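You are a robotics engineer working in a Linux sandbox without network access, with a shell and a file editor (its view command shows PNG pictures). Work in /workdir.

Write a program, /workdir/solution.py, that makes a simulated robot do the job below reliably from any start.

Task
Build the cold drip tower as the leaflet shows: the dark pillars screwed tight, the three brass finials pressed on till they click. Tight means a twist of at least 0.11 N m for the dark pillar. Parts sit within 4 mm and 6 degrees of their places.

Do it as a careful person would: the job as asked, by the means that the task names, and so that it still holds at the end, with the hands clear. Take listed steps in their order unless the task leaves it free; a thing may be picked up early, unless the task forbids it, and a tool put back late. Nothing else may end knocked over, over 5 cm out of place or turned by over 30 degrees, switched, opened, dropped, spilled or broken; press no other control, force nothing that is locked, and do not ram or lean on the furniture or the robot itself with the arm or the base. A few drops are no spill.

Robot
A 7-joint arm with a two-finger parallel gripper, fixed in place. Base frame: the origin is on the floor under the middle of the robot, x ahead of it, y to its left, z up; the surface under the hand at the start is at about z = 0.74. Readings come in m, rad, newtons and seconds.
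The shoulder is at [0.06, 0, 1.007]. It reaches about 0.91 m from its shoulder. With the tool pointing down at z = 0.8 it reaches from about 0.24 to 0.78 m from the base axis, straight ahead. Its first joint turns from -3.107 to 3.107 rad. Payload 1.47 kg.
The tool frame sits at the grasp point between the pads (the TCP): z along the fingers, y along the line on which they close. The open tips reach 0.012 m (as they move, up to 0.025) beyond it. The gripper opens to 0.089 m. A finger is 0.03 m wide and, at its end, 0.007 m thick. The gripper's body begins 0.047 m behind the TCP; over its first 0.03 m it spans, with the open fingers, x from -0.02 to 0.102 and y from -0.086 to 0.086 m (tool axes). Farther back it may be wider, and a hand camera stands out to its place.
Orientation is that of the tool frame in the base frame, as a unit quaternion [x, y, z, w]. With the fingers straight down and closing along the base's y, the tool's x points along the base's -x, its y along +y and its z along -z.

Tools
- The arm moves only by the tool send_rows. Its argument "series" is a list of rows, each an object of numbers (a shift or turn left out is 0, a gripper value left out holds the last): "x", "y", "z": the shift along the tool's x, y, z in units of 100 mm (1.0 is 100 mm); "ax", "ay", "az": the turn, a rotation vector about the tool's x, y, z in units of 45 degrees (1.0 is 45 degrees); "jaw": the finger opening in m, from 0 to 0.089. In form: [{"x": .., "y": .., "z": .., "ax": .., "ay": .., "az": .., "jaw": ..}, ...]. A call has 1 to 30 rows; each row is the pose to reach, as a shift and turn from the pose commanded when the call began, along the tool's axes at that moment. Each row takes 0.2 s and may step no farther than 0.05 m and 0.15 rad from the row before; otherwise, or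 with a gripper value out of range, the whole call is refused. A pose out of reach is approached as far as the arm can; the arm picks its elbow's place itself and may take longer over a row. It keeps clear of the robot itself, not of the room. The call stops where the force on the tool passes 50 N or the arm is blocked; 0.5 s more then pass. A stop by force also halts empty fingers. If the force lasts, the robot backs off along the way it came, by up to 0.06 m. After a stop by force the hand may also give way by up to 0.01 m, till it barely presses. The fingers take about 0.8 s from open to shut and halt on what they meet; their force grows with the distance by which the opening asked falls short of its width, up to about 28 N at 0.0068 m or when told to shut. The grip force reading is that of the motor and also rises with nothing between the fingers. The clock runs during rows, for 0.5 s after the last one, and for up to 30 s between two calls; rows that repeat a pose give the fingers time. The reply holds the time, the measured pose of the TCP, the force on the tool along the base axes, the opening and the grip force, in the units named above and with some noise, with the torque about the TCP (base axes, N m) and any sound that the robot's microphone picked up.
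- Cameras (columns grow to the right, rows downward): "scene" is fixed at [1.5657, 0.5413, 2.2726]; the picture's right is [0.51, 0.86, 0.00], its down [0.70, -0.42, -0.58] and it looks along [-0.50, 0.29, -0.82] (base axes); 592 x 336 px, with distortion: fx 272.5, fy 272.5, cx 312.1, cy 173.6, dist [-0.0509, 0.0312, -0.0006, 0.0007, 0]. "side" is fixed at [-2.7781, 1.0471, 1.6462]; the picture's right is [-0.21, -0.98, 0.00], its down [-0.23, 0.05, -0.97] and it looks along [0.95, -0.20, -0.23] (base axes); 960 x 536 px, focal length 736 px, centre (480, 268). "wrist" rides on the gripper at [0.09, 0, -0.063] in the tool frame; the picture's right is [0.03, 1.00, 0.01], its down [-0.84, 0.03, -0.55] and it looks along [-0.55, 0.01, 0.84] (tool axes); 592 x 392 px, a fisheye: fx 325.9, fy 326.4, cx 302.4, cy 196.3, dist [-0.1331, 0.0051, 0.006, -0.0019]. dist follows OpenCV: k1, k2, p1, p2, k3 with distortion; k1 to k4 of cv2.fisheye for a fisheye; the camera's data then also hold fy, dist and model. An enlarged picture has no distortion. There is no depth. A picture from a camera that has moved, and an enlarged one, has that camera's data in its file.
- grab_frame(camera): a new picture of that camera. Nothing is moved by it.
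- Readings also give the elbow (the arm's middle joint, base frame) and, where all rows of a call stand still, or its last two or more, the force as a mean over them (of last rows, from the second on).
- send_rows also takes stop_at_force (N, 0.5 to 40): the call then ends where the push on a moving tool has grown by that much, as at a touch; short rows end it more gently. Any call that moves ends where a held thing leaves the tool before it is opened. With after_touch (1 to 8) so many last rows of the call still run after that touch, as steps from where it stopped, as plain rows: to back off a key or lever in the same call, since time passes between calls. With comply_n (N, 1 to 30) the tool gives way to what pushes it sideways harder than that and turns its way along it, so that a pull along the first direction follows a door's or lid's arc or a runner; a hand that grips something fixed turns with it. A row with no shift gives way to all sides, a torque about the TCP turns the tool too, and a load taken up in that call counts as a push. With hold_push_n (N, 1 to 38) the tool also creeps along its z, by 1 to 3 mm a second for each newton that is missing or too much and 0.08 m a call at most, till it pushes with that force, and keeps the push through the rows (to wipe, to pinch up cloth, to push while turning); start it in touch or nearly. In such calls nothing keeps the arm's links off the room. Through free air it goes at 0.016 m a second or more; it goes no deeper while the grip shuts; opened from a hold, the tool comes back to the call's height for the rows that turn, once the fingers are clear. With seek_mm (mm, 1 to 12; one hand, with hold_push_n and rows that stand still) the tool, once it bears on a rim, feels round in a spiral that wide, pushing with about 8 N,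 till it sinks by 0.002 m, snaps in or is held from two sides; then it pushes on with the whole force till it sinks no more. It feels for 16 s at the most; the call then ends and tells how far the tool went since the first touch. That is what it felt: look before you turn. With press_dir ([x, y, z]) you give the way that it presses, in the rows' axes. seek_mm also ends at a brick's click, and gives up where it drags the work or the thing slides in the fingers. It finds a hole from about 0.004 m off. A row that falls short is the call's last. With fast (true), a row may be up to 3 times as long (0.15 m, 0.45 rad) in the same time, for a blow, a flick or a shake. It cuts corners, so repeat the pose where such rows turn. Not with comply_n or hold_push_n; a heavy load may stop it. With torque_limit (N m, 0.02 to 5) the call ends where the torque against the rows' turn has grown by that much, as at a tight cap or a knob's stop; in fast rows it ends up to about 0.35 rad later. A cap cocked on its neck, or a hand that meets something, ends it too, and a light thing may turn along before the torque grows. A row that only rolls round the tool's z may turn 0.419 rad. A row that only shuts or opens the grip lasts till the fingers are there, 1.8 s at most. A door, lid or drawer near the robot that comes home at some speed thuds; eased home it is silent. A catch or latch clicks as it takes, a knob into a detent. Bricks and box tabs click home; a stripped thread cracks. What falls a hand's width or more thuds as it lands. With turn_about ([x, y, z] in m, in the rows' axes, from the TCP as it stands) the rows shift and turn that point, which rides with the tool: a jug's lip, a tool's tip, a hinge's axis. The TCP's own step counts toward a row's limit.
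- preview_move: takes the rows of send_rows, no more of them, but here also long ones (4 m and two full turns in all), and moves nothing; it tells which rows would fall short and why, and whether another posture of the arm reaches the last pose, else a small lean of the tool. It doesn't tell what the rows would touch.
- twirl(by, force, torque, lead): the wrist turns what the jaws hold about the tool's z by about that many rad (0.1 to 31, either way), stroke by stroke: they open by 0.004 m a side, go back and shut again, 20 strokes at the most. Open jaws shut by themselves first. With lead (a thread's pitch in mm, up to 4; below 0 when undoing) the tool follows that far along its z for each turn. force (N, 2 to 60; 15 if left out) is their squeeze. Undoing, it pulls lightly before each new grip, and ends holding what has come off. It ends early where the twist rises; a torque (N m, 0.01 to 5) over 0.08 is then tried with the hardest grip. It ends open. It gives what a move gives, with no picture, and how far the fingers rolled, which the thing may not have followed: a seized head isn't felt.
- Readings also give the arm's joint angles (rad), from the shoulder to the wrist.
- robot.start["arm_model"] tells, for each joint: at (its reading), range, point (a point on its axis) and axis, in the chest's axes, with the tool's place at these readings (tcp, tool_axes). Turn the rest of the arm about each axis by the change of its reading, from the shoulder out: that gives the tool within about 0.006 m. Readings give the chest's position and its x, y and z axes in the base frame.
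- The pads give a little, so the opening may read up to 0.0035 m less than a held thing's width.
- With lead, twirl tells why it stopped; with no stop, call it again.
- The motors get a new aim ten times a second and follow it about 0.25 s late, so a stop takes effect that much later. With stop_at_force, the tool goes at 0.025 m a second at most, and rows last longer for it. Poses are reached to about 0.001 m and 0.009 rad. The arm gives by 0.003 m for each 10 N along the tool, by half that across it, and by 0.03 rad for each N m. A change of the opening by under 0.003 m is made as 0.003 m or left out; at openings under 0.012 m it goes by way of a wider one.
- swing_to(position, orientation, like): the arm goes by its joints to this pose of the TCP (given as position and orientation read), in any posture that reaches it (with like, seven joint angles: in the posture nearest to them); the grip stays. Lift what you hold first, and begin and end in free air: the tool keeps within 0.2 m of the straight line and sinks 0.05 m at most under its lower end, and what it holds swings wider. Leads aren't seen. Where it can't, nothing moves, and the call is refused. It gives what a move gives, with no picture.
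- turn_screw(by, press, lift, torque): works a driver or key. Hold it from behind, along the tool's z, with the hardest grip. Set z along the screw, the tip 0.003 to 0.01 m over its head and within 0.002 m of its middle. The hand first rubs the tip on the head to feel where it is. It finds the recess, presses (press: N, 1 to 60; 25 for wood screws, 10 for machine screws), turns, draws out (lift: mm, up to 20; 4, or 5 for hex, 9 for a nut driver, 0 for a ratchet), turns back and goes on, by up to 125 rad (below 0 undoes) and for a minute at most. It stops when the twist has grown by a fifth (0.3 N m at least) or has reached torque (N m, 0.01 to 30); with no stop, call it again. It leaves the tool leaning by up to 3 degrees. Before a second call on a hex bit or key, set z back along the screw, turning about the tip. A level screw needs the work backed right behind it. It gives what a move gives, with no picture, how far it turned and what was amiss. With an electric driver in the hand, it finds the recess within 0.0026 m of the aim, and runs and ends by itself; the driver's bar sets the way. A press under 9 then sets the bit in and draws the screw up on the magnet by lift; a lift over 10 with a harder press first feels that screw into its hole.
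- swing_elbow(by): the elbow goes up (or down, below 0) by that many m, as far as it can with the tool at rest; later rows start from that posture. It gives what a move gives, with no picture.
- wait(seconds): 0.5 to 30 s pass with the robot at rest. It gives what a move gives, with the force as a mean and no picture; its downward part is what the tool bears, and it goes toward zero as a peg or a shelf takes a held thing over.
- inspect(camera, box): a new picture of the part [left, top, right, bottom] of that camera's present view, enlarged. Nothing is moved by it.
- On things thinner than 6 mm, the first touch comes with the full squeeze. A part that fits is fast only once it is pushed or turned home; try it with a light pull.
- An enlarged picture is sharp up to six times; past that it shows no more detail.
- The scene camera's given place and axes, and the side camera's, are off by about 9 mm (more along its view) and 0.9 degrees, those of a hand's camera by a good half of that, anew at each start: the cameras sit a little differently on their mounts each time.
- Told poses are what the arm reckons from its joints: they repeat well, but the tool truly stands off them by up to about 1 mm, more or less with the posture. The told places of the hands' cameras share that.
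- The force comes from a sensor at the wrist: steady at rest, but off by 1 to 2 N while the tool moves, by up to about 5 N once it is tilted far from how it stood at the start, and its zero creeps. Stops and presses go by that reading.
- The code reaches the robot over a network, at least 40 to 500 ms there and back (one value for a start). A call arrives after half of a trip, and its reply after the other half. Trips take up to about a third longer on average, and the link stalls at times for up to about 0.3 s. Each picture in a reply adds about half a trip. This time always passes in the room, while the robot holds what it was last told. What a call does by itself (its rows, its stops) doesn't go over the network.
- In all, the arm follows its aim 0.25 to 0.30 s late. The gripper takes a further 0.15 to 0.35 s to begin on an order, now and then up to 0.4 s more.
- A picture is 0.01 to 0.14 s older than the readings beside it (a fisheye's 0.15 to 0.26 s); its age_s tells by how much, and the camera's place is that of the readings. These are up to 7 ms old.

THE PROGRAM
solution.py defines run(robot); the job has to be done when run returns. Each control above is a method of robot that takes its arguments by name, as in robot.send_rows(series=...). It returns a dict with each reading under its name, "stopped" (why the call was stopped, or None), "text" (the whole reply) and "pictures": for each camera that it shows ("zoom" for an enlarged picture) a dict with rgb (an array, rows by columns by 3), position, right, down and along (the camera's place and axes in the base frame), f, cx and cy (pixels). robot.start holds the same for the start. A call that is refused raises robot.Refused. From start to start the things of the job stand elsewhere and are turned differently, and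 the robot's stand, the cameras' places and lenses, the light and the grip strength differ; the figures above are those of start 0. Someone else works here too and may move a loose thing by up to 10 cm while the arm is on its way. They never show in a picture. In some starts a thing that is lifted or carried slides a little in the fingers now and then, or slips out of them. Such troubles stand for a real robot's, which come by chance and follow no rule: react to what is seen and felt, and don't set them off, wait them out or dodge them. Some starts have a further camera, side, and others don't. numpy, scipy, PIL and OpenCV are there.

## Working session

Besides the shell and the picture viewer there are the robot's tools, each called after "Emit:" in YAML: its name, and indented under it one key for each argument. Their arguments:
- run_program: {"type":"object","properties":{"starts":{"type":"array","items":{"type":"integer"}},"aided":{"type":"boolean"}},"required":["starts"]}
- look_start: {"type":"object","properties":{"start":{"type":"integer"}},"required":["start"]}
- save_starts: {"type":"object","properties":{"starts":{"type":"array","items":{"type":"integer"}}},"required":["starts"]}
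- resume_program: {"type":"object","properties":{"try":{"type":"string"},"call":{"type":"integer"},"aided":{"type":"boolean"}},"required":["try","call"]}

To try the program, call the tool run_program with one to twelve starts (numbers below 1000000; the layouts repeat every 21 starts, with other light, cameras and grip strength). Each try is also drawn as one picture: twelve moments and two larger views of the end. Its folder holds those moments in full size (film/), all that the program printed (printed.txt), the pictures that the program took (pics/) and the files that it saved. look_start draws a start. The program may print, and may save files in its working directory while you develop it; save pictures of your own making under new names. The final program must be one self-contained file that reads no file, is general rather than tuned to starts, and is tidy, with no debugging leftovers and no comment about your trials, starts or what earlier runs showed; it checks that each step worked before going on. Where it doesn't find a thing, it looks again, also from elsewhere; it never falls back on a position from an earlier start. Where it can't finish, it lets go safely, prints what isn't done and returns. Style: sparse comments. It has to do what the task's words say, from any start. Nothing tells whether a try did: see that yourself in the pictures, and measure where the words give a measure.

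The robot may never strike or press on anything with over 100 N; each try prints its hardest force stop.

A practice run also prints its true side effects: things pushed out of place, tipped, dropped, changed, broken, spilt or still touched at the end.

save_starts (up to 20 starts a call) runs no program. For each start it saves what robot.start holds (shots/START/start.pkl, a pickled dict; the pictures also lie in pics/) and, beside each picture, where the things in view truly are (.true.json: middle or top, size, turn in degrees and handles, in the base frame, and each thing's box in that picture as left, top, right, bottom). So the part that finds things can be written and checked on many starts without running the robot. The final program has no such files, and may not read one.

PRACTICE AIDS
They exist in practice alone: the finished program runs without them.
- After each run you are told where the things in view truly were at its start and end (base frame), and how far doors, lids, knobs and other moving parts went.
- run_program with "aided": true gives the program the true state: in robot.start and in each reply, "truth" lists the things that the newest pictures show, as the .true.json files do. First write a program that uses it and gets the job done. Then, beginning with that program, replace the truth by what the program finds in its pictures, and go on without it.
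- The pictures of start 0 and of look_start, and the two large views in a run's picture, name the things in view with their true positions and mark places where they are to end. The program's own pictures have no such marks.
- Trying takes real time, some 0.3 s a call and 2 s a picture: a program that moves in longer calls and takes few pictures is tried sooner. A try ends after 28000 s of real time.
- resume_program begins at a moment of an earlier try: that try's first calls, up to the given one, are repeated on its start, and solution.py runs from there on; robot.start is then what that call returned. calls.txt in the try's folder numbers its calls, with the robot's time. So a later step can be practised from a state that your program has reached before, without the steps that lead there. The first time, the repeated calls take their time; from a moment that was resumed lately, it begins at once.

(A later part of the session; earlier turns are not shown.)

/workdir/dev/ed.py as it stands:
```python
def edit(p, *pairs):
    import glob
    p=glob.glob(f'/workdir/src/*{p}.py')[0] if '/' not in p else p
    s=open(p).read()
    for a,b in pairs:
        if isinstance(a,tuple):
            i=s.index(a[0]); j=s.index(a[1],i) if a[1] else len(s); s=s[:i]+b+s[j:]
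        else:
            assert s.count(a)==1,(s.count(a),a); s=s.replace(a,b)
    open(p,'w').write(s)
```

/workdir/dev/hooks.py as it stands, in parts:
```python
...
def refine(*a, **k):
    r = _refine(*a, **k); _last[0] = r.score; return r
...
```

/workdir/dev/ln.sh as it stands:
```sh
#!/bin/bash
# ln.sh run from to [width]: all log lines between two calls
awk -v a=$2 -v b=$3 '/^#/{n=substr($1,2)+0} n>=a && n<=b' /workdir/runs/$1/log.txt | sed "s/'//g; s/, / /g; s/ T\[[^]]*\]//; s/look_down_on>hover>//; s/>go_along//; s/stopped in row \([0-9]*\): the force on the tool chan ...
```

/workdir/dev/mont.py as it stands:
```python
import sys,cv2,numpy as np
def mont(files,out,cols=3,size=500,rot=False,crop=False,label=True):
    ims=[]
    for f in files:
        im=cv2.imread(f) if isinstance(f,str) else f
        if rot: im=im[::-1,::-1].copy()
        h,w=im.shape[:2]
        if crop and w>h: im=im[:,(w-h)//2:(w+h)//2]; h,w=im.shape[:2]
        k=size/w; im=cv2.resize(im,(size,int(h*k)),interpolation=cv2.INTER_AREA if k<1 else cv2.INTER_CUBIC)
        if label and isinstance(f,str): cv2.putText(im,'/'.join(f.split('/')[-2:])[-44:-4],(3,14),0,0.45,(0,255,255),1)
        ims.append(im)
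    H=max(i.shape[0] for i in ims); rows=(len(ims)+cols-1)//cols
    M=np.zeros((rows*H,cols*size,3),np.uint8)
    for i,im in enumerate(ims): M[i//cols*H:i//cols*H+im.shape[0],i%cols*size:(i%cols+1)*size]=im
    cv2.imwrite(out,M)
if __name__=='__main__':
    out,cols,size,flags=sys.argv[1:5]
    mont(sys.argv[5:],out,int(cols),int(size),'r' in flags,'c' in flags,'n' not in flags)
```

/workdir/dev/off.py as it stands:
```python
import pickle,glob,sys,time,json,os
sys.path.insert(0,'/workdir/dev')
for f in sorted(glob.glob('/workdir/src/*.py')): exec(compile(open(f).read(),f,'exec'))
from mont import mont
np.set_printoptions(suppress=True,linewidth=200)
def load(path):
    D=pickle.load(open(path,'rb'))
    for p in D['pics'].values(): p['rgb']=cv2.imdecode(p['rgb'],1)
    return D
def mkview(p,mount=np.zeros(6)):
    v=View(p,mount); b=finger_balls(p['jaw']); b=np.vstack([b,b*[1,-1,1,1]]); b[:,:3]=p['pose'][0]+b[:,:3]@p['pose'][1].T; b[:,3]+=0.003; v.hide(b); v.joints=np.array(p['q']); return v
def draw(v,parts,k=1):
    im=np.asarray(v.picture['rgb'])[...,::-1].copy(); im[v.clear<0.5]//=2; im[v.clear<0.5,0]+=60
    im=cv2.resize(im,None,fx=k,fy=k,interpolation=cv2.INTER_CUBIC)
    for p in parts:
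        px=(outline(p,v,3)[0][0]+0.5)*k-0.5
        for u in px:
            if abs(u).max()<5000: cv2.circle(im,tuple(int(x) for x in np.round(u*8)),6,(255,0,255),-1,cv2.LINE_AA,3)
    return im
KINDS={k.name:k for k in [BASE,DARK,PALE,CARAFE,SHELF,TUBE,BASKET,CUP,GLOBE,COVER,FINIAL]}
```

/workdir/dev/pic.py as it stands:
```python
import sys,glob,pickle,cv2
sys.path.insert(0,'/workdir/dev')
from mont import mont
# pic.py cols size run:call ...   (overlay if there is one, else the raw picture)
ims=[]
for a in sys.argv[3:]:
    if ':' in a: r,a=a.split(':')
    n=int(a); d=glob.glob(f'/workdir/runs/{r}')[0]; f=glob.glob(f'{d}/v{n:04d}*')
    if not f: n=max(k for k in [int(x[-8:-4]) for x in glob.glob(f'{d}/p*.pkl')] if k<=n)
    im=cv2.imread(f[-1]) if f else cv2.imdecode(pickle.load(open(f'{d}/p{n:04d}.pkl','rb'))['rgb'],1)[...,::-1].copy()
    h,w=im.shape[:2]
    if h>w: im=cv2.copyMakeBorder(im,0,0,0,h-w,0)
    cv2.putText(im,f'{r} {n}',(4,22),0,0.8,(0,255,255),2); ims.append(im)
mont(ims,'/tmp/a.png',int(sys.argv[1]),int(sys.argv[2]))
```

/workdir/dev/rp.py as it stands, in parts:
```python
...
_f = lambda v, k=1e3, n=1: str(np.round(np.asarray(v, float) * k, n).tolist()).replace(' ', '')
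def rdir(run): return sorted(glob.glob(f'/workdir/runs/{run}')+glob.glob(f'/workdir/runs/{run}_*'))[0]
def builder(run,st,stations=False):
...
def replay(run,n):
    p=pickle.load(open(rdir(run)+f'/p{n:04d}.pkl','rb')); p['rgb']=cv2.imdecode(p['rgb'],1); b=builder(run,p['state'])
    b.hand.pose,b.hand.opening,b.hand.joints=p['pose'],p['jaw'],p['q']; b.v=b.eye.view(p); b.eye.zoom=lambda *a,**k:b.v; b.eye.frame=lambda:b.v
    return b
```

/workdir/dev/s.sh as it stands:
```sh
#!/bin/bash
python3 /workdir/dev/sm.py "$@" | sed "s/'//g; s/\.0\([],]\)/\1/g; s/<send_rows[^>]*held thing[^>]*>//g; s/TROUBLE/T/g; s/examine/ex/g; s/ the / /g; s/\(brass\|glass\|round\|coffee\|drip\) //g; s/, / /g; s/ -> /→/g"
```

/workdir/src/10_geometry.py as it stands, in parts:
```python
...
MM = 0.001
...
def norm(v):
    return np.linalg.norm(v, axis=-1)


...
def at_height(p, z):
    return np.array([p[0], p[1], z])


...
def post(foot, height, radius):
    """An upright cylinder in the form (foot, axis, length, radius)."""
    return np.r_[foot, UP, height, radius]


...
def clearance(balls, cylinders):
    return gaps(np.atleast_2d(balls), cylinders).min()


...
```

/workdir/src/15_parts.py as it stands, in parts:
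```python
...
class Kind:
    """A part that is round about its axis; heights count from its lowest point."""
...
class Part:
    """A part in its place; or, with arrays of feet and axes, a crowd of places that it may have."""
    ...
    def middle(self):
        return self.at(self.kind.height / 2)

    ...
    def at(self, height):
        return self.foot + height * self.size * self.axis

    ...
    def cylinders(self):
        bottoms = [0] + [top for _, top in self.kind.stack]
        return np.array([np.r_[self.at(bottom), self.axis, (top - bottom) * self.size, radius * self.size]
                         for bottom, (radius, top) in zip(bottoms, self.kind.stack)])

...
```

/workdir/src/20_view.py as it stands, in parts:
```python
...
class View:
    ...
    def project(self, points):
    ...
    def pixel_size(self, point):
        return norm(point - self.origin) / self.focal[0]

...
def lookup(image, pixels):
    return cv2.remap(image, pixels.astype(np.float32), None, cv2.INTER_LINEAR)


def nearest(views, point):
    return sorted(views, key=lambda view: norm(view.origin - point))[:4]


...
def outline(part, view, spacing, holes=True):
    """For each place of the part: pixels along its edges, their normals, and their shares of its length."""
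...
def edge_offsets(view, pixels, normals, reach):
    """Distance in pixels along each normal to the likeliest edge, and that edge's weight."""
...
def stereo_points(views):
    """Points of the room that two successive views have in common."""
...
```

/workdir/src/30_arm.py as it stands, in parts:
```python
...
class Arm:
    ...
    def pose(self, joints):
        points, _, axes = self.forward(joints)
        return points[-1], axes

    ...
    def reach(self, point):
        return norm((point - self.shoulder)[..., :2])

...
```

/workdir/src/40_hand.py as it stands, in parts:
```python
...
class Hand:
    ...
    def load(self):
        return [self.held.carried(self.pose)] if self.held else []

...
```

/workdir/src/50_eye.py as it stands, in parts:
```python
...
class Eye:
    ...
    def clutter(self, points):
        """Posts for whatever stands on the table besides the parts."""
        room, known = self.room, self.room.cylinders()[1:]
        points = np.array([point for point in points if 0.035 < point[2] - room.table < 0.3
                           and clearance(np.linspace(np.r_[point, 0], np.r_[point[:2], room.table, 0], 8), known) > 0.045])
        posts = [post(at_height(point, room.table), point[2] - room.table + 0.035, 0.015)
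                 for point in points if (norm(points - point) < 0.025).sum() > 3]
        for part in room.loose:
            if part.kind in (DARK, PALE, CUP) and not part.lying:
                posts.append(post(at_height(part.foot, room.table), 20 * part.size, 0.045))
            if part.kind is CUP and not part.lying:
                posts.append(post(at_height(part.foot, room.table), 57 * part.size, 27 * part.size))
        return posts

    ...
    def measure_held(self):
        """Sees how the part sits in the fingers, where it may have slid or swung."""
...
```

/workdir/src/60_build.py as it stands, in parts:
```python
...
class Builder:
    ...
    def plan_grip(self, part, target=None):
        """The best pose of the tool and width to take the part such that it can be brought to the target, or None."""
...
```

```bash
cd /workdir && dev/s.sh 039_start56 039_start63 039_start65 039_start67 | cut -c1-2300
```

```text
039_start56 s1.0496 cNone cNone stock s1.0506 |1dar <T 116 fingers did not close on finial> <ex 142 finial (1 [680,-71,747] 85)→None [(0.13 [744,-50,764] 67)]> <T 142 there is no finial where one seemed to be> <ex 183 finial (0.79 [745,-141,746] 52)→(0 [744,-141,748] 85)> 0.3 <T 207 finial had to be laid anew> 4.2 tw15.8! |2dar 3.3 tw15.4! |3dar 3.4 tw15.6! |4car -0.2 |5she 0.5 |6tub 0.5 |7bas 0.2 |8pal 0.6 |9pal 0.0 |10pal -0.2 |11she 0.9 |12fin 2.0 snap@20 |13fin m568she:F0.05/0.0 <T 568 tower is not where it was> m585she:F0.83/0.0 12.8 13.3 13.2 13.2 13.6 13.5 13.4 13.1 13.2 13.7 14.1 14.1 13.8 13.4 4.1 snap@28 |14fin 0.1 snap@20 |15cup 1.2 |16glo 0.4 |17cov 0.4 <END 811> 

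039_start63 s0.9466 cNone cNone stock s0.9451 |1dar 13.4 12.9 8.0 7.5 13.2 12.8 12.9 13.1 7.7 8.0 13.5 12.9 12.5 12.9 12.8 12.7 12.2 12.4 12.5 12.8 12.5 12.8 <T 252 dark pillar does not go into its place> 12.6 7.3 7.3 7.3 7.2 12.5 12.3 12.6 6.9 6.9 6.9 6.8 tw17.6 tw2.3! |2dar 13.7 h347:0.97/10.4 tw18.5 tw1.5! |3dar c.66 3.5 tw18.3 tw1.5! |4car 0.3 |5she <T 424 shelf slipped from fingers> <SLIP 424 shelf h 41 d 265 w 44> <ex 463 shelf (0.78 [237,596,758] 0)→(0.93 [237,595,759] 0)> <ex 482 shelf (0.93 [237,595,759] 0)→(0.92 [237,595,758] 0)> h492:0.94/5.0 -0.1 |6tub 0.3 |7bas 0.4 |8pal 0.2 |9pal -0.0 |10pal <T 617 pale pillar slipped from fingers> <SLIP 617 pale h 40 d 112 w 8> <T 633 hand met something in its way> <T 649 hand met something in its way> <T 657 hand met something in its way> <T 674 hand met something in its way> <T 690 hand met something in its way> <T 698 hand met something in its way> <T 715 hand met something in its way> <T 731 hand met something in its way> <T 734 place of pale pillar is out of reach> <T 750 hand met something in its way> <T 766 hand met something in its way> <T 774 hand met something in its way> <T 789 hand met something in its way> h794:0.9/31.0 1.1 <END 802> 

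039_start65 s1.0235 cNone cNone stock s1.0218 |1dar 3.6 tw17.5! |2dar 3.7 tw17.4! |3dar 3.9 tw17.9! |4car -0.1 |5she  <T 231 shelf slipped from fingers> <SLIP 231 shelf h 242 d 2 w 22> <ex 269 shelf (0 [447,57,886] 0)→None [(0.3 [448,59,856] 4)]> <ex 281 shelf (0.26 [536,-149,809] 22)→(0.81 [507,-178,810] 48)> <grasp 291 shelf lean 0.85 pitch 0.00 w 68> 0.0 |6tub cNone <ex 329 tube (0.48 [461,-148,787] 0)→None [(0.46 [493,-212,778] 20)]> <T 329 there is no tube where one seemed to be> <ex 366 tube (0.56 [391,-180,772] 90)→(0.79 [392,-181,773] 90)> <grasp 370 tube lean 0.00 pitch 1.57 w 57> h385:0.9/3.6 m387she:F0.29/0.0 -0.3 |7bas -0.0 |8pal h442:0.94/15.0 0.3 |9pal h469:0.86/20.0 13.7 14.5 15.2 15.8 16.0 16.2 15.9 16.0 15.5 2.4 2.5 |10pal -0.1 |11she <T 581 shelf slipped from fingers> <SLIP 581 shelf h 22 d 233 w 37> <ex 621 shelf (0.8 [564,259,760] 5)→(0.94 [564,259,759] 6)> <ex 640 shelf (0.94 [564,259,759] 6)→(0.94 [564,259,759] 6)> -0.2 |12fin 1.6 snap@20 |13fin 2.5 snap@12 |14fin m751she:F0.78/0.0 <T 751 tower is not where it was> m766she:F0.83/0.0 0.6 snap@28 |15cup 0.3 |16glo <T 825 globe slipped from fingers> <SLIP 825 globe h 28 d 442 w 14> <ex 864 globe (0.61 [283,468,796] 0)→(0.84 [283,467,796] 0)> <ex 876 globe (0.84 [283,467,796] 0)→(0.84 [283,467,796] 0)> -0.3 |17cov 0.3 <END 931> 

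039_start67 s1.0418 cNone cNone stock s1.0411 |1dar 4.0 tw18.5 tw0.5! |2dar 4.2 tw18.5 tw0.5! |3dar 11.8 12.1 12.2 12.4 5.9 tw18.9 tw0.2! |4car <T 227 a finger met something on way to carafe> <ex 260 carafe (0.97 [391,196,784] 0)→(0.81 [370,257,784] 0)> -0.2 |5she 0.1 |6tub -0.0 |7bas -0.2 |8pal <ex 393 finial (0.86 [477,253,745] 85)→(0 [478,253,746] 85)> <T 393 finial cannot be gripped where it is> <ex 421 finial (0 [478,253,746] 85)→(0 [478,253,746] 85)> <T 421 finial cannot be gripped where it is> <ex 449 finial (0 [478,253,746] 85)→(0 [478,252,746] 85)> <T 449 finial cannot be gripped where it is> <ex 477 finial (0 [478,252,746] 85)→(0 [478,253,746] 85)> <T 477 finial cannot be gripped where it is> <ex 505 finial (0 [478,253,746] 85)→(0 [478,253,746] 85)> <T 505 finial cannot be gripped where it is> 0.4 |9pal 0.1 |10pal 0.2 |11she -0.2 |12fin <ex 647 finial (0 [478,253,746] 85)→(0 [478,253,745] 85)> <T 647 finial cannot be gripped where it is> 3.1 snap@28 |13fin <ex 709 finial (0 [478,253,745] 85)→(0 [478,253,746] 85)> <T 709 finial cannot be gripped where it is> <ex 737 finial (0 [478,253,746] 85)→(0 [478,253,745] 85)> <T 737 finial cannot be gripped where it is> <ex 765 finial (0 [478,253,745] 85)→(0 [478,253,745] 85)> <T 765 finial cannot be gripped where it is> <ex 793 finial (0 [478,253,745] 85)→(0 [478,253,745] 85)> <T 793 finial cannot be gripped where it is> <ex 821 finial (0 [478,253,745] 85)→(0 [478,253,745] 85)> <T 821 finial cannot be gripped where it is> <ex 849 finial (0 [478,253,745] 85)→(0 [478,253,746] 85)> <T 849 finial cannot be gripped where it is> <ex 877 finial (0 [478,253,746] 85)→(0 [478,253,746] 85)> <T 877 finial cannot be gripped where it is> <ex 905 finial (0 [478,253,746] 85)→(0 [478,252,746] 85)> <T 905 finial cannot be gripped where it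 is> <ex 933 finial (0 [478,252,746] 85)→(0 [478,252,745] 85)> <T 933 finial cannot be gripped where it is> <ex 961 finial (0 [478,252,745] 85)→(0 [478,253,746] 85)> <T 961 finial cannot be gripped where it is> <ex 989 finial (0 [478,253,746] 85)→(0 [478,253,746] 85)> <T 989 finial cannot be gripped where it is> <ex 1017 finial (0 [478,253,746] 85)→(0 [478,252,746] 85)> <T 1017 finial cannot be gripped where it is> <ex 1045 finial (0 [478,252,746] 85)→(0 [478,253,745] 85)> <T 1045 finial cannot 
```

```bash
cd /workdir && cat > dev/t_block.py <<'E'
exec(open('/workdir/dev/rp.py').read())
run,n,x,y=sys.argv[1:5]; st=pickle.load(open(rdir(run)+f'/p{int(n):04d}.pkl','rb'))['state']
b=builder(run,st,True); room=b.room
p=min(room.loose,key=lambda q:norm(q.middle[:2]*1e3-[float(x),float(y)]))
print(p.kind.name,_f(p.foot), b.hand.arm.reach(p.foot), b.plan_grip(p) is not None)
F=np.array(room.fixtures); g=np.array([clearance(np.r_[p.top,0],f[None]) for f in F])
for k in np.argsort(g)[:5]: print(k,_f(F[k][:3],1e3,0),_f(F[k][3:6],1,2),_f(F[k][6:]),_f(g[k]))
fx=room.fixtures
room.fixtures=[f for f in fx if abs(f[5])<0.5]; print('leaflet only',b.plan_grip(p) is not None)
room.fixtures=[f for f in fx if abs(f[5])>0.5]; print('posts only',b.plan_grip(p) is not None)
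ims=[]
for v in nearest([v for _,v in b.eye.stations],p.middle)[:2]:
    im=draw(v,room.loose,2)
    for f in fx:
        for u in v.project(f[:3]+np.linspace(0,f[6],30)[:,None]*f[3:6])*2:
          if abs(u).max()<3000: cv2.circle(im,tuple(map(int,u)),1,(0,0,255),-1)
    ims.append(im)
mont(ims,'/tmp/a.png',2,760)
E
python3 dev/t_block.py 039_start67 393 478 253
```

```text
brass finial [472.4,241.2,744.3] 0.477861609729108 False
30 [433.0,309.0,736.0] [0.0,0.0,1.0] [315.2,15.0] 52.0
31 [430.0,307.0,736.0] [0.0,0.0,1.0] [315.5,15.0] 52.6
32 [421.0,299.0,736.0] [0.0,0.0,1.0] [311.2,15.0] 55.7
33 [415.0,295.0,736.0] [0.0,0.0,1.0] [308.8,15.0] 59.1
25 [521.0,165.0,736.0] [0.0,0.0,1.0] [328.7,15.0] 91.4
leaflet only True
posts only False
```

View /tmp/a.png

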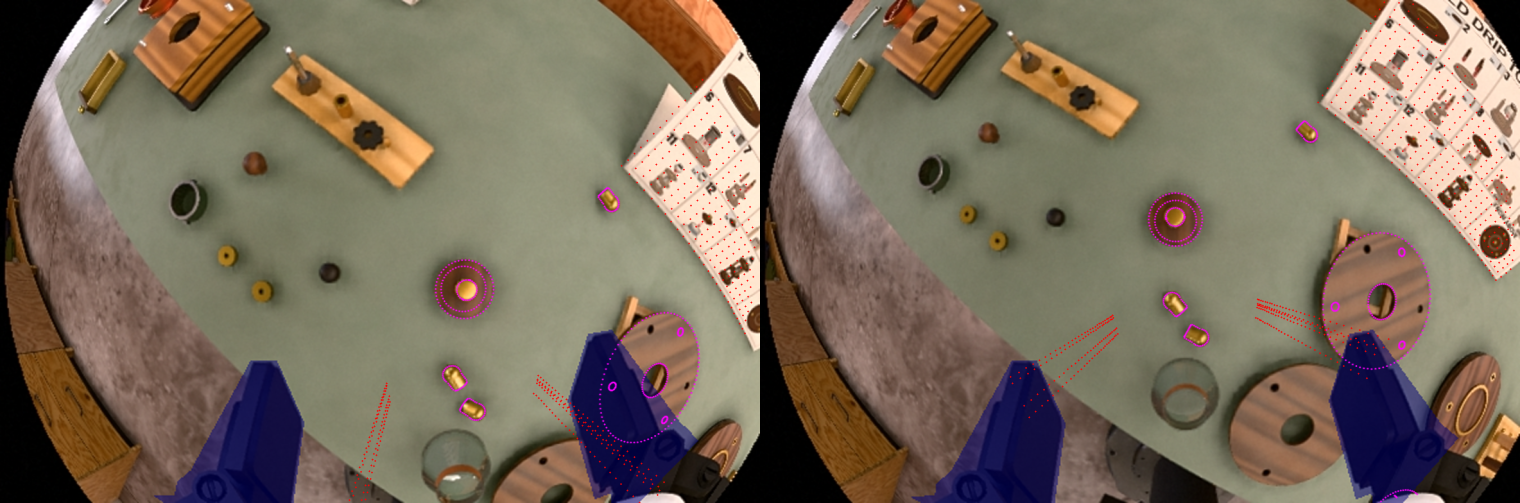

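```bash
cd /workdir && cat > dev/t_posts2.py <<'E'
exec(open('/workdir/dev/rp.py').read())
from scipy.cluster.hierarchy import fclusterdata
for d in sorted(glob.glob('/workdir/runs/03[4589]*/state1.pkl')+glob.glob('/workdir/runs/031*/state1.pkl'))[::-1]:
    run=d.split('/')[-2]
    b=builder(run,1,True); room=b.room; views=[v for _,v in b.eye.stations]
    pts=stereo_points(views); room.fixtures=[f for f in room.fixtures if abs(f[5])<0.5]; known=room.cylinders()
    pts=np.array([p for p in pts if 0.035<p[2]-room.table<0.3 and clearance(np.r_[p,0],known)>0.035]); pts=np.array([p for p in pts if (norm(pts-p)<0.025).sum()>2])
    if not len(pts): print(run); continue
    hue=lambda t:t-t.mean(-1,keepdims=True)
    mat=np.median([hue(v.tones[150:300,200:400]) for v in views],(0,1,2))
    cols=np.stack([np.linspace(p,at_height(p,room.table+0.015),6) for p in pts]); bare=seen=0
    for v in views:
        px=v.project(cols); c=lookup(v.clear,px); bare=bare+c*(norm(hue(lookup(v.tones,px))-mat)<0.05); seen=seen+c
    share=bare.sum(1)/seen.sum(1)
    lab=fclusterdata(pts,0.04,'distance') if len(pts)>1 else np.ones(1); out=[]
    for k in set(lab):
        Q=pts[lab==k]; near=min(norm((p.middle-Q[0])[:2]) for p in room.loose+room.tower)
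        out.append(f'{len(Q)}:h{(Q[:,2].max()-room.table)*1e3:.0f}:d{near*1e3:.0f}={np.median(share[lab==k]):.2f}')
    print(run[9:],_f(mat,100,0),*out,flush=True)
E
python3 dev/t_posts2.py
```

```text
67 [6.0,5.0,-11.0] 3:h50:d261=0.03
66 [3.0,10.0,-14.0] 3:h208:d162=0.00 12:h72:d234=0.00
65 [2.0,8.0,-11.0] 3:h170:d9=0.22 6:h65:d203=0.00 1:h70:d200=1.00
64 [-11.0,10.0,-0.0] 17:h75:d215=0.05
039_start63
62 [7.0,10.0,-14.0] 19:h68:d316=0.00
61 [7.0,7.0,-13.0] 3:h266:d299=0.00 15:h59:d257=0.00
56 [4.0,10.0,-15.0] 43:h77:d215=0.02
59 [7.0,7.0,-13.0] 9:h65:d179=0.00
56 [4.0,10.0,-14.0] 5:h176:d50=0.95 5:h115:d218=0.12 42:h84:d165=0.00
55 [5.0,10.0,-16.0] 3:h43:d270=0.00 5:h57:d196=0.00
54 [2.0,10.0,-12.0] 4:h161:d32=0.54 3:h48:d206=0.06
53 [4.0,10.0,-13.0] 3:h38:d242=0.07 15:h86:d212=0.00
52 [1.0,6.0,-7.0] 21:h63:d282=0.05
50 [8.0,6.0,-11.0] 5:h65:d213=0.81
49 [4.0,5.0,-9.0] 3:h264:d227=0.25 4:h56:d152=0.00
60 [-1.0,9.0,-8.0] 7:h78:d204=0.00 3:h292:d363=0.00 4:h122:d467=0.00 26:h75:d462=0.00
53 [4.0,10.0,-13.0] 28:h79:d200=0.00
51 [5.0,3.0,-9.0] 5:h73:d235=0.00 3:h131:d441=0.00 3:h70:d439=0.00
47 [10.0,5.0,-13.0] 13:h69:d233=0.81
46 [6.0,5.0,-11.0] 3:h142:d7=0.13
45 [8.0,5.0,-13.0] 3:h75:d453=0.65 10:h59:d185=0.00 1:h151:d48=0.16
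43 [2.0,8.0,-10.0] 9:h76:d221=0.00
30 [5.0,8.0,-14.0] 1:h95:d306=0.05
034_start48
42 [-0.0,7.0,-7.0] 4:h67:d356=0.00 5:h73:d462=0.00
20 [9.0,3.0,-10.0] 1:h199:d164=0.34
20 [9.0,3.0,-10.0] 3:h171:d1=0.09 4:h69:d321=0.00
16 [6.0,9.0,-15.0] 4:h112:d316=0.03 4:h65:d480=0.00
1 [5.0,6.0,-12.0] 16:h77:d210=0.00 4:h299:d159=0.24 3:h258:d175=0.00
```

```bash
cd /workdir && dev/ln.sh 039_start63 614 660 150 | grep -v "zoom>rest"; grep -n "held\|lowered" runs/039_start63/log.txt | grep -v ':#' | head -12 | cut -c1-130
```

```text
#614 1195s fetch>pick>grasp>feel 15 {4} p[612.4,255.6,878.4] F[-0.3,-0.2,0.9] w35.6 q[0.4,0.6,-0.0,1.5,0.0,1.1,0.1] 
#615 1196s fetch>pick>grasp>grip 2  p[612.5,255.7,878.7] F[-0.3,-0.2,0.9] w19.6 q[0.4,0.6,-0.0,1.5,0.0,1.0,0.1] 
#616 1199s fetch>pick>feel 7 {8} p[612.5,255.6,909.2] F[-0.4,-0.4,0.8] w14.8 q[0.4,0.5,-0.0,1.5,-0.0,1.1,0.1] 
#617 1204s put>bring>hover>travel 18  p[371.4,453.7,899.7] F[-0.1,-0.2,0.3] w7.6 q[0.7,0.3,0.3,1.8,-0.1,1.0,0.0] 
  TROUBLE 617 the pale pillar slipped from the fingers
  SLIP 617 pale h 40 d 112 w 8
#618 1205s recover>still_holding>grip 2  p[371.6,453.7,899.6] F[-0.1,-0.2,0.3] w7.6 q[0.7,0.3,0.3,1.8,-0.1,1.0,0.0] 
  held 620 pale 0.85 foot moved [1.3,0.2,-0.1] turned [-0.002,0.012,0.0]
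#621 1210s recover>check_tower>look_at>go>travel 17  p[349.4,385.4,1156.5] F[0.0,-0.2,0.0] w7.2 q[0.7,0.1,0.3,1.4,-0.0,1.7,0.0] 
#622 1212s recover>check_tower>frame>rest 1  p[349.4,385.4,1156.4] F[0.0,-0.3,-0.1] w7.2 q[0.7,0.1,0.3,1.4,-0.0,1.7,0.0] 
  measure 627 shelf True 0.91 [333.7,348.1,867.7] moved [-0.2,-0.6,0.0] axis [-0.0,0.0] spin -142.7
#628 1218s put>bring>hover>travel 14  p[327.0,409.8,1050.3] F[-0.3,-0.4,0.2] w7.2 q[0.7,0.0,0.3,1.8,0.0,1.4,0.8] 
  held 630 pale 0.84 foot moved [-0.1,-0.4,0.1] turned [0.002,-0.002,-0.0]
  measure 632 shelf True 0.86 [334.2,348.6,867.7] moved [0.5,0.5,0.0] axis [-0.0,0.0] spin -142.5
#633 1223s put>lower>settle 9 {5} p[327.0,410.2,1028.3] F[-0.1,-0.2,1.1] w7.2 q[0.7,0.0,0.3,1.8,0.0,1.3,0.8] touch7
  TROUBLE 633 the hand met something in its way
#634 1225s recover>still_holding>grip 2  p[326.4,409.5,1028.4] F[-0.0,-0.2,1.0] w7.2 q[0.7,0.0,0.3,1.8,0.0,1.3,0.8] 
  held 636 pale 0.87 foot moved [-0.3,0.2,0.2] turned [-0.001,-0.004,0.0]
#637 1229s recover>check_tower>look_at>go>travel 13  p[347.9,386.1,1155.7] F[-0.3,-0.2,-0.1] w7.2 q[0.7,0.1,0.3,1.4,-0.0,1.7,0.0] 
#638 1230s recover>check_tower>frame>rest 1  p[347.9,386.1,1155.7] F[-0.2,-0.2,-0.1] w7.2 q[0.7,0.1,0.3,1.4,-0.0,1.7,0.0] 
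  measure 643 shelf True 0.91 [333.6,348.3,867.7] moved [0.0,-0.5,0.0] axis [-0.0,0.0] spin -142.7
#644 1238s put>bring>hover>travel 17  p[325.6,409.3,1050.1] F[-0.3,-0.4,0.2] w7.2 q[0.7,0.0,0.4,1.8,-0.0,1.4,-0.9] 
  held 646 pale 0.82 foot moved [0.7,-0.1,0.4] turned [0.0,0.006,0.003]
  measure 648 shelf True 0.88 [333.6,348.5,867.7] moved [0.0,0.3,0.0] axis [-0.0,0.0] spin -142.9
#649 1243s put>lower>settle 9 {5} p[325.3,409.6,1028.3] F[-0.4,0.6,0.8] w7.2 q[0.7,0.0,0.4,1.8,-0.0,1.3,-0.9] touch8
  TROUBLE 649 the hand met something in its way
#650 1244s recover>still_holding>grip 2  p[325.2,409.8,1028.3] F[-0.3,0.2,0.7] w7.2 q[0.7,0.0,0.4,1.8,-0.0,1.3,-0.9] 
  held 652 pale 0.8 foot moved [1.1,-0.1,0.0] turned [0.001,0.012,0.0]
#653 1250s recover>lay_down>bring>hover>travel 20  p[612.6,255.4,1008.3] F[-0.4,-0.1,0.1] w7.2 q[0.4,0.5,0.0,1.2,-0.0,1.4,0.1] 
#654 1253s recover>lay_down>bring>hover>travel 8  p[612.9,255.3,931.3] F[-0.2,-0.2,0.1] w7.2 q[0.4,0.5,0.0,1.4,-0.0,1.2,0.1] 
  held 656 pale 0.83 foot moved [-0.2,0.1,-0.1] turned [-0.0,0.006,0.0]
#657 1256s recover>lay_down>lower>settle 9 {5} p[613.8,255.4,908.8] F[0.1,-0.1,1.0] w7.2 q[0.4,0.5,0.0,1.5,-0.0,1.2,0.1] touch8
  TROUBLE 657 the hand met something in its way
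#658 1258s recover>still_holding>grip 2  p[613.8,255.5,908.9] F[-0.3,-0.2,0.7] w7.2 q[0.4,0.6,0.0,1.4,-0.0,1.2,0.1] 
  held 660 pale 0.83 foot moved [-0.9,-0.2,0.3] turned [-0.0,-0.007,0.0]
96:  held 119 dark 0.91 foot moved [1.6,-0.2,0.2] turned [-0.001,0.013,-0.0]
104:  lowered 126 True [-0.4,-0.2,13.4] F [0.0,-0.2,0.3]
106:  held 128 dark 0.91 foot moved [-0.3,-0.0,0.1] turned [-0.001,-0.005,0.0]
110:  lowered 131 True [1.4,-0.1,12.9] F [0.2,-0.4,0.4]
112:  held 133 dark 0.91 foot moved [-1.0,-0.1,-0.4] turned [0.0,-0.007,0.0]
116:  lowered 136 True [-0.8,0.5,8.0] F [0.2,-0.2,0.4]
118:  held 138 dark 0.92 foot moved [1.8,0.4,0.5] turned [0.0,0.013,0.0]
122:  lowered 141 True [-1.3,0.6,7.5] F [0.5,0.1,0.5]
124:  held 143 dark 0.9 foot moved [0.9,-0.2,-0.2] turned [0.001,0.008,0.0]
128:  lowered 146 True [0.0,-1.1,13.2] F [0.1,-0.3,0.3]
130:  held 148 dark 0.92 foot moved [1.4,-0.5,0.1] turned [0.004,0.016,-0.0]
134:  lowered 151 True [2.4,0.1,12.8] F [0.2,0.0,0.3]
```

```bash
cd /workdir && python3 - <<'E'
exec(open('dev/ed.py').read())
edit('eye',
(('        """Posts for whatever stands','        posts = [post(at_height(point'),
'''        """Posts for the low things that stand on the table round the kit, and for the kit's racks."""
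        room, known = self.room, self.room.cylinders()
        kit = np.vstack([part.cylinders() for part in room.loose + room.tower])
        points = np.array([point for point in points if point[2] < room.table + 0.14 and clearance(np.r_[point, 0.035], known) > 0
                           and clearance(np.r_[at_height(point, room.table), 0.09], kit) > 0])
'''))
E
python3 dev/pic.py 4 400 039_start63:119 128 620 347 039_start65:469 442 038_start50:363 038_start56:199
```

```text
(no output)
```

View /tmp/a.png

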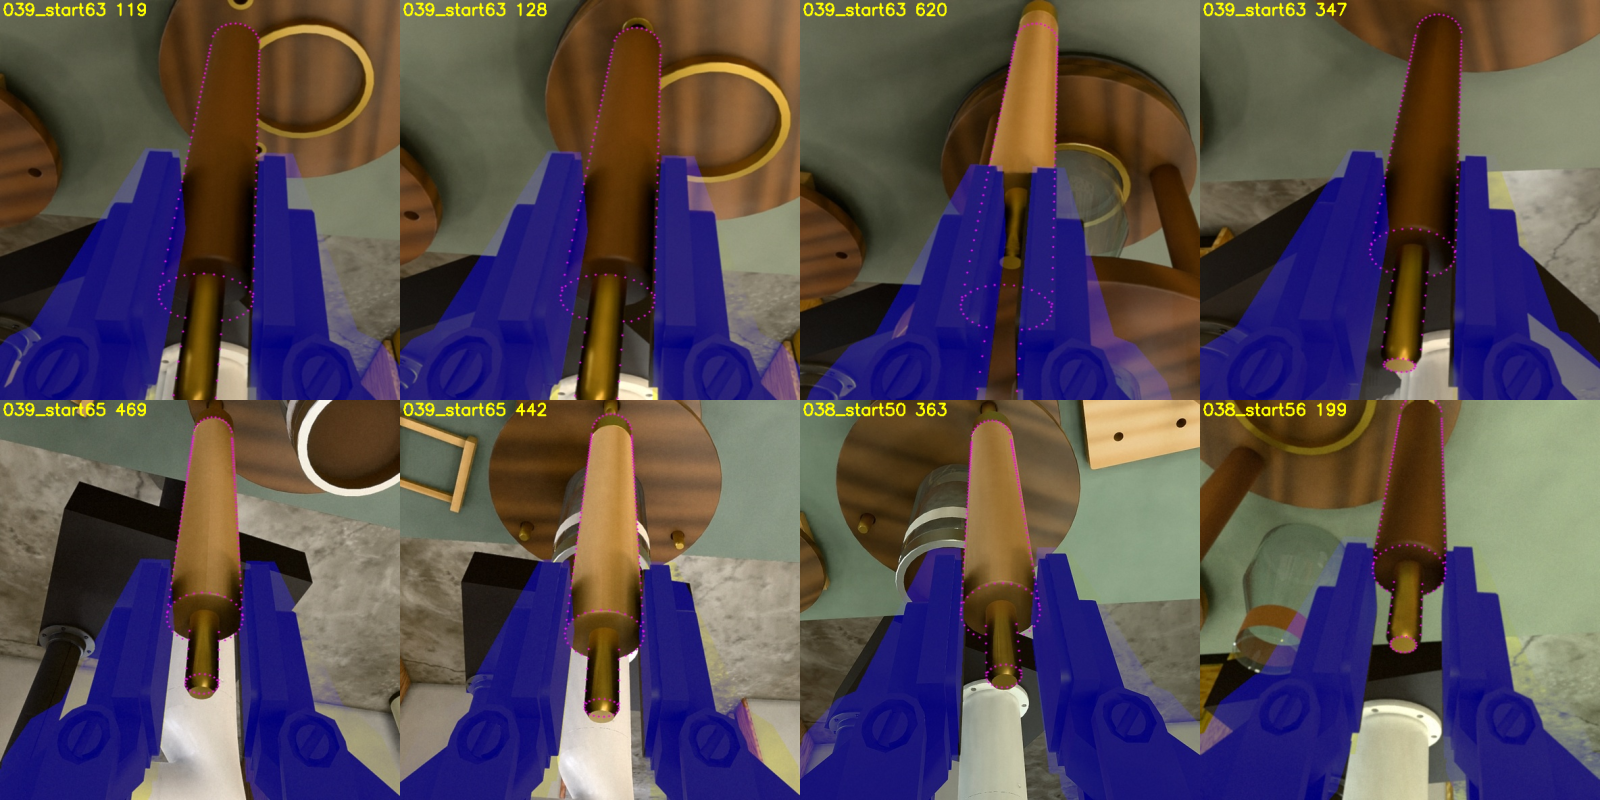

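```bash
cd /workdir && cat > /tmp/t.py <<'E'
exec(open('/workdir/dev/rp.py').read())
ims=[];tops=[]
for run,n in (('039_start65',469),('039_start65',442),('038_start50',363),('039_start63',0),('039_start61',0),('039_start66',0)):
    if not n: n=[int(l.split()[1]) for l in open(rdir(run)+'/log.txt') if l.startswith('  held') and 'pale' in l][0]
    b=replay(run,n); b.eye.measure_held(); p=b.hand.load[0]; print(b.v.tones.shape, b.v.pixel_size(p.foot),b.v.pixel_size(p.top))
    for pt,k,out in ((p.at(12),4,ims),(p.at(139),2,tops)):
        im=np.pad(draw(b.v,[p],k),((300,300),(300,300),(0,0))); u=(b.v.project(pt)*k).astype(int)+300; out.append(im[u[1]-250:u[1]+250,u[0]-170:u[0]+170])
mont(ims+tops,'/tmp/a.png',6,260)
E
python3 /tmp/t.py; grep -v '^#' runs/039_start65/log.txt | sed -n '/STEP 9/,/STEP 10/p' | cut -c1-110
```

```text
(592, 592, 3) 0.0003877346818814283 0.0001757116929872679
(592, 592, 3) 0.00037659581682245675 0.00017288618879691373
(592, 592, 3) 0.00037981340049364563 0.00016609146138727988
(592, 592, 3) 0.00032473865156600886 0.00015959846092717493
(592, 592, 3) 0.00036112169920130715 0.00016985558011966187
(592, 592, 3) 0.00029985148080910104 0.0001167268881496993
STEP 9 pale pillar after call 456 cpu 153
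  confirm 459 pale (0.95, '[673.5,-130.7,840.7]', 'moved', '[5.4,1.2,0.0]', 'axis', '[-0.001,-0.0,1.0]')
  held 469 pale 0.86 foot moved [-4.6,-0.0,20.0] turned [-0.004,-0.039,0.0]
  measure 471 shelf True 0.93 [446.4,57.5,882.6] moved [-0.3,-0.1,0.0] axis [0.0,0.0] spin 6.2
  lowered 475 True [-0.1,-0.7,13.7] F [0.3,0.0,0.4]
  held 477 pale 0.86 foot moved [0.2,0.3,-1.0] turned [-0.001,-0.003,-0.0]
  lowered 480 True [0.7,0.1,14.5] F [-0.1,0.1,0.3]
  held 482 pale 0.89 foot moved [-0.0,0.2,-0.8] turned [-0.001,-0.006,-0.0]
  lowered 488 True [0.5,1.0,15.2] F [-0.4,0.4,0.3]
  held 490 pale 0.88 foot moved [-0.7,0.3,-0.6] turned [-0.001,-0.011,-0.0]
  lowered 494 True [-1.3,-0.4,15.8] F [-0.3,1.1,0.1]
  held 496 pale 0.88 foot moved [-0.3,-0.2,-0.2] turned [0.0,-0.002,0.0]
  lowered 500 True [0.4,-1.8,16.0] F [-0.3,0.4,0.5]
  held 502 pale 0.88 foot moved [-0.7,-0.1,0.1] turned [0.001,-0.007,-0.0]
  lowered 506 True [2.8,0.7,16.2] F [-0.2,0.8,0.2]
  held 508 pale 0.88 foot moved [-0.9,0.0,0.1] turned [0.001,-0.008,-0.0]
  lowered 512 True [1.1,1.9,15.9] F [-0.5,0.8,0.2]
  held 514 pale 0.88 foot moved [-1.0,-0.2,-0.1] turned [0.0,-0.008,-0.0]
  lowered 517 True [-0.8,3.2,16.0] F [0.2,0.7,0.2]
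  held 519 pale 0.88 foot moved [-0.9,0.1,-0.2] turned [0.0,-0.008,-0.0]
  lowered 524 True [-1.6,0.8,15.5] F [-0.1,0.2,-1.0]
  held 526 pale 0.9 foot moved [-1.0,0.1,0.0] turned [0.001,-0.009,0.0]
  lowered 532 True [-2.1,-0.7,2.4] F [0.3,0.4,0.5]
  lowered 533 True [-0.8,-0.2,2.5] F [0.0,0.2,0.5]
  measure 540 pale True 0.96 [406.0,111.5,892.8] moved [-0.3,-0.0,0.0] axis [-0.0,0.0] spin -10.1
STEP 10 pale pillar after call 540 cpu 156
```

View /tmp/a.png

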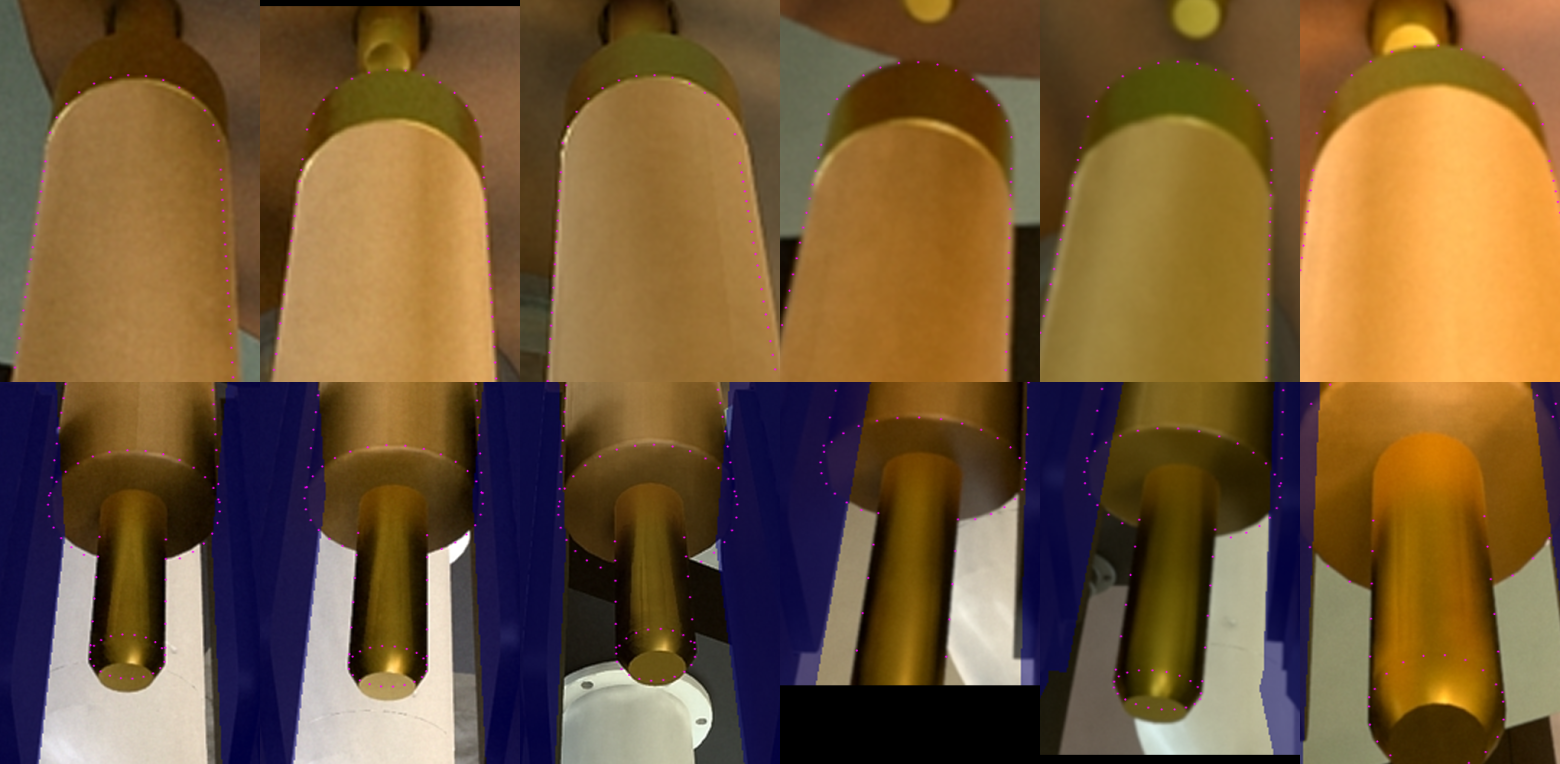

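```bash
cd /workdir && cat > /tmp/t.py <<'E'
exec(open('/workdir/dev/rp.py').read())
A=B=C=0; hs=np.arange(-3,25,1.0); ts=np.arange(148,155,0.5); n0=0
for run in ('039_start61','039_start62','039_start64','039_start66','038_start49','038_start52','038_start54','038_start55','038_start59'):
    for l in open(rdir(run)+'/log.txt'):
        w=l.split()
        if l.startswith('  held') and w[2]=='pale':
            b=replay(run,int(w[1])); p=b.hand.load[0]; p=refine(p,[b.v],[.4*MM,.5*MM,.4*MM,.004,.004,0],frame=b.hand.pose[1]); n0+=1
            def sc(r,h,a):
                k=Kind('x',[(1,150)],[(r,h,a)]); px,nn,sh=outline(Part(k,p.size,p.foot,p.axes),b.v,2); m,wt,cl=edge_offsets(b.v,px[0],nn[0],2); return (wt*(abs(m)<1)).sum()/len(m)
            A=A+np.array([[sc(r,h,70) for h in hs] for r in (10.5,11,11.5)]); B=B+np.array([[sc(r,h,180) for h in ts] for r in (2.4,2.7,3,3.3)])
print(hs.astype(int));print((A/n0*100).astype(int)); print(ts); print((B/n0*100).astype(int))
E
python3 /tmp/t.py
```

```text
[-3 -2 -1  0  1  2  3  4  5  6  7  8  9 10 11 12 13 14 15 16 17 18 19 20 21 22 23 24]
[[ 8  7  9 27 80 82 36 17 15 14 15 13 15 16 15 10  7 22 79 76 44 19 17 15 13 11 10 10]
 [12  8  8  6  9 38 71 50 31 25 23 22 20 19 23 22 21 18 18 51 72 58 35 28 25 22 21 19]
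 [16 13 10  9  9  7 21 49 42 27 22 20 21 16 15 18 17 15 14 18 39 56 54 36 24 22 21 19]]
[148.  148.5 149.  149.5 150.  150.5 151.  151.5 152.  152.5 153.  153.5 154.  154.5]
[[16 18 19 18 16 15 11  8  5  5  2  2  1  2]
 [20 18 21 16 10 23 15  7  5  5  3  1  1  1]
 [22 20 17 16 12 18 15 13  4  4  2  4  2  1]
 [19 19 19 13 16 16 15  9  6  4  2  3  2  1]]
```

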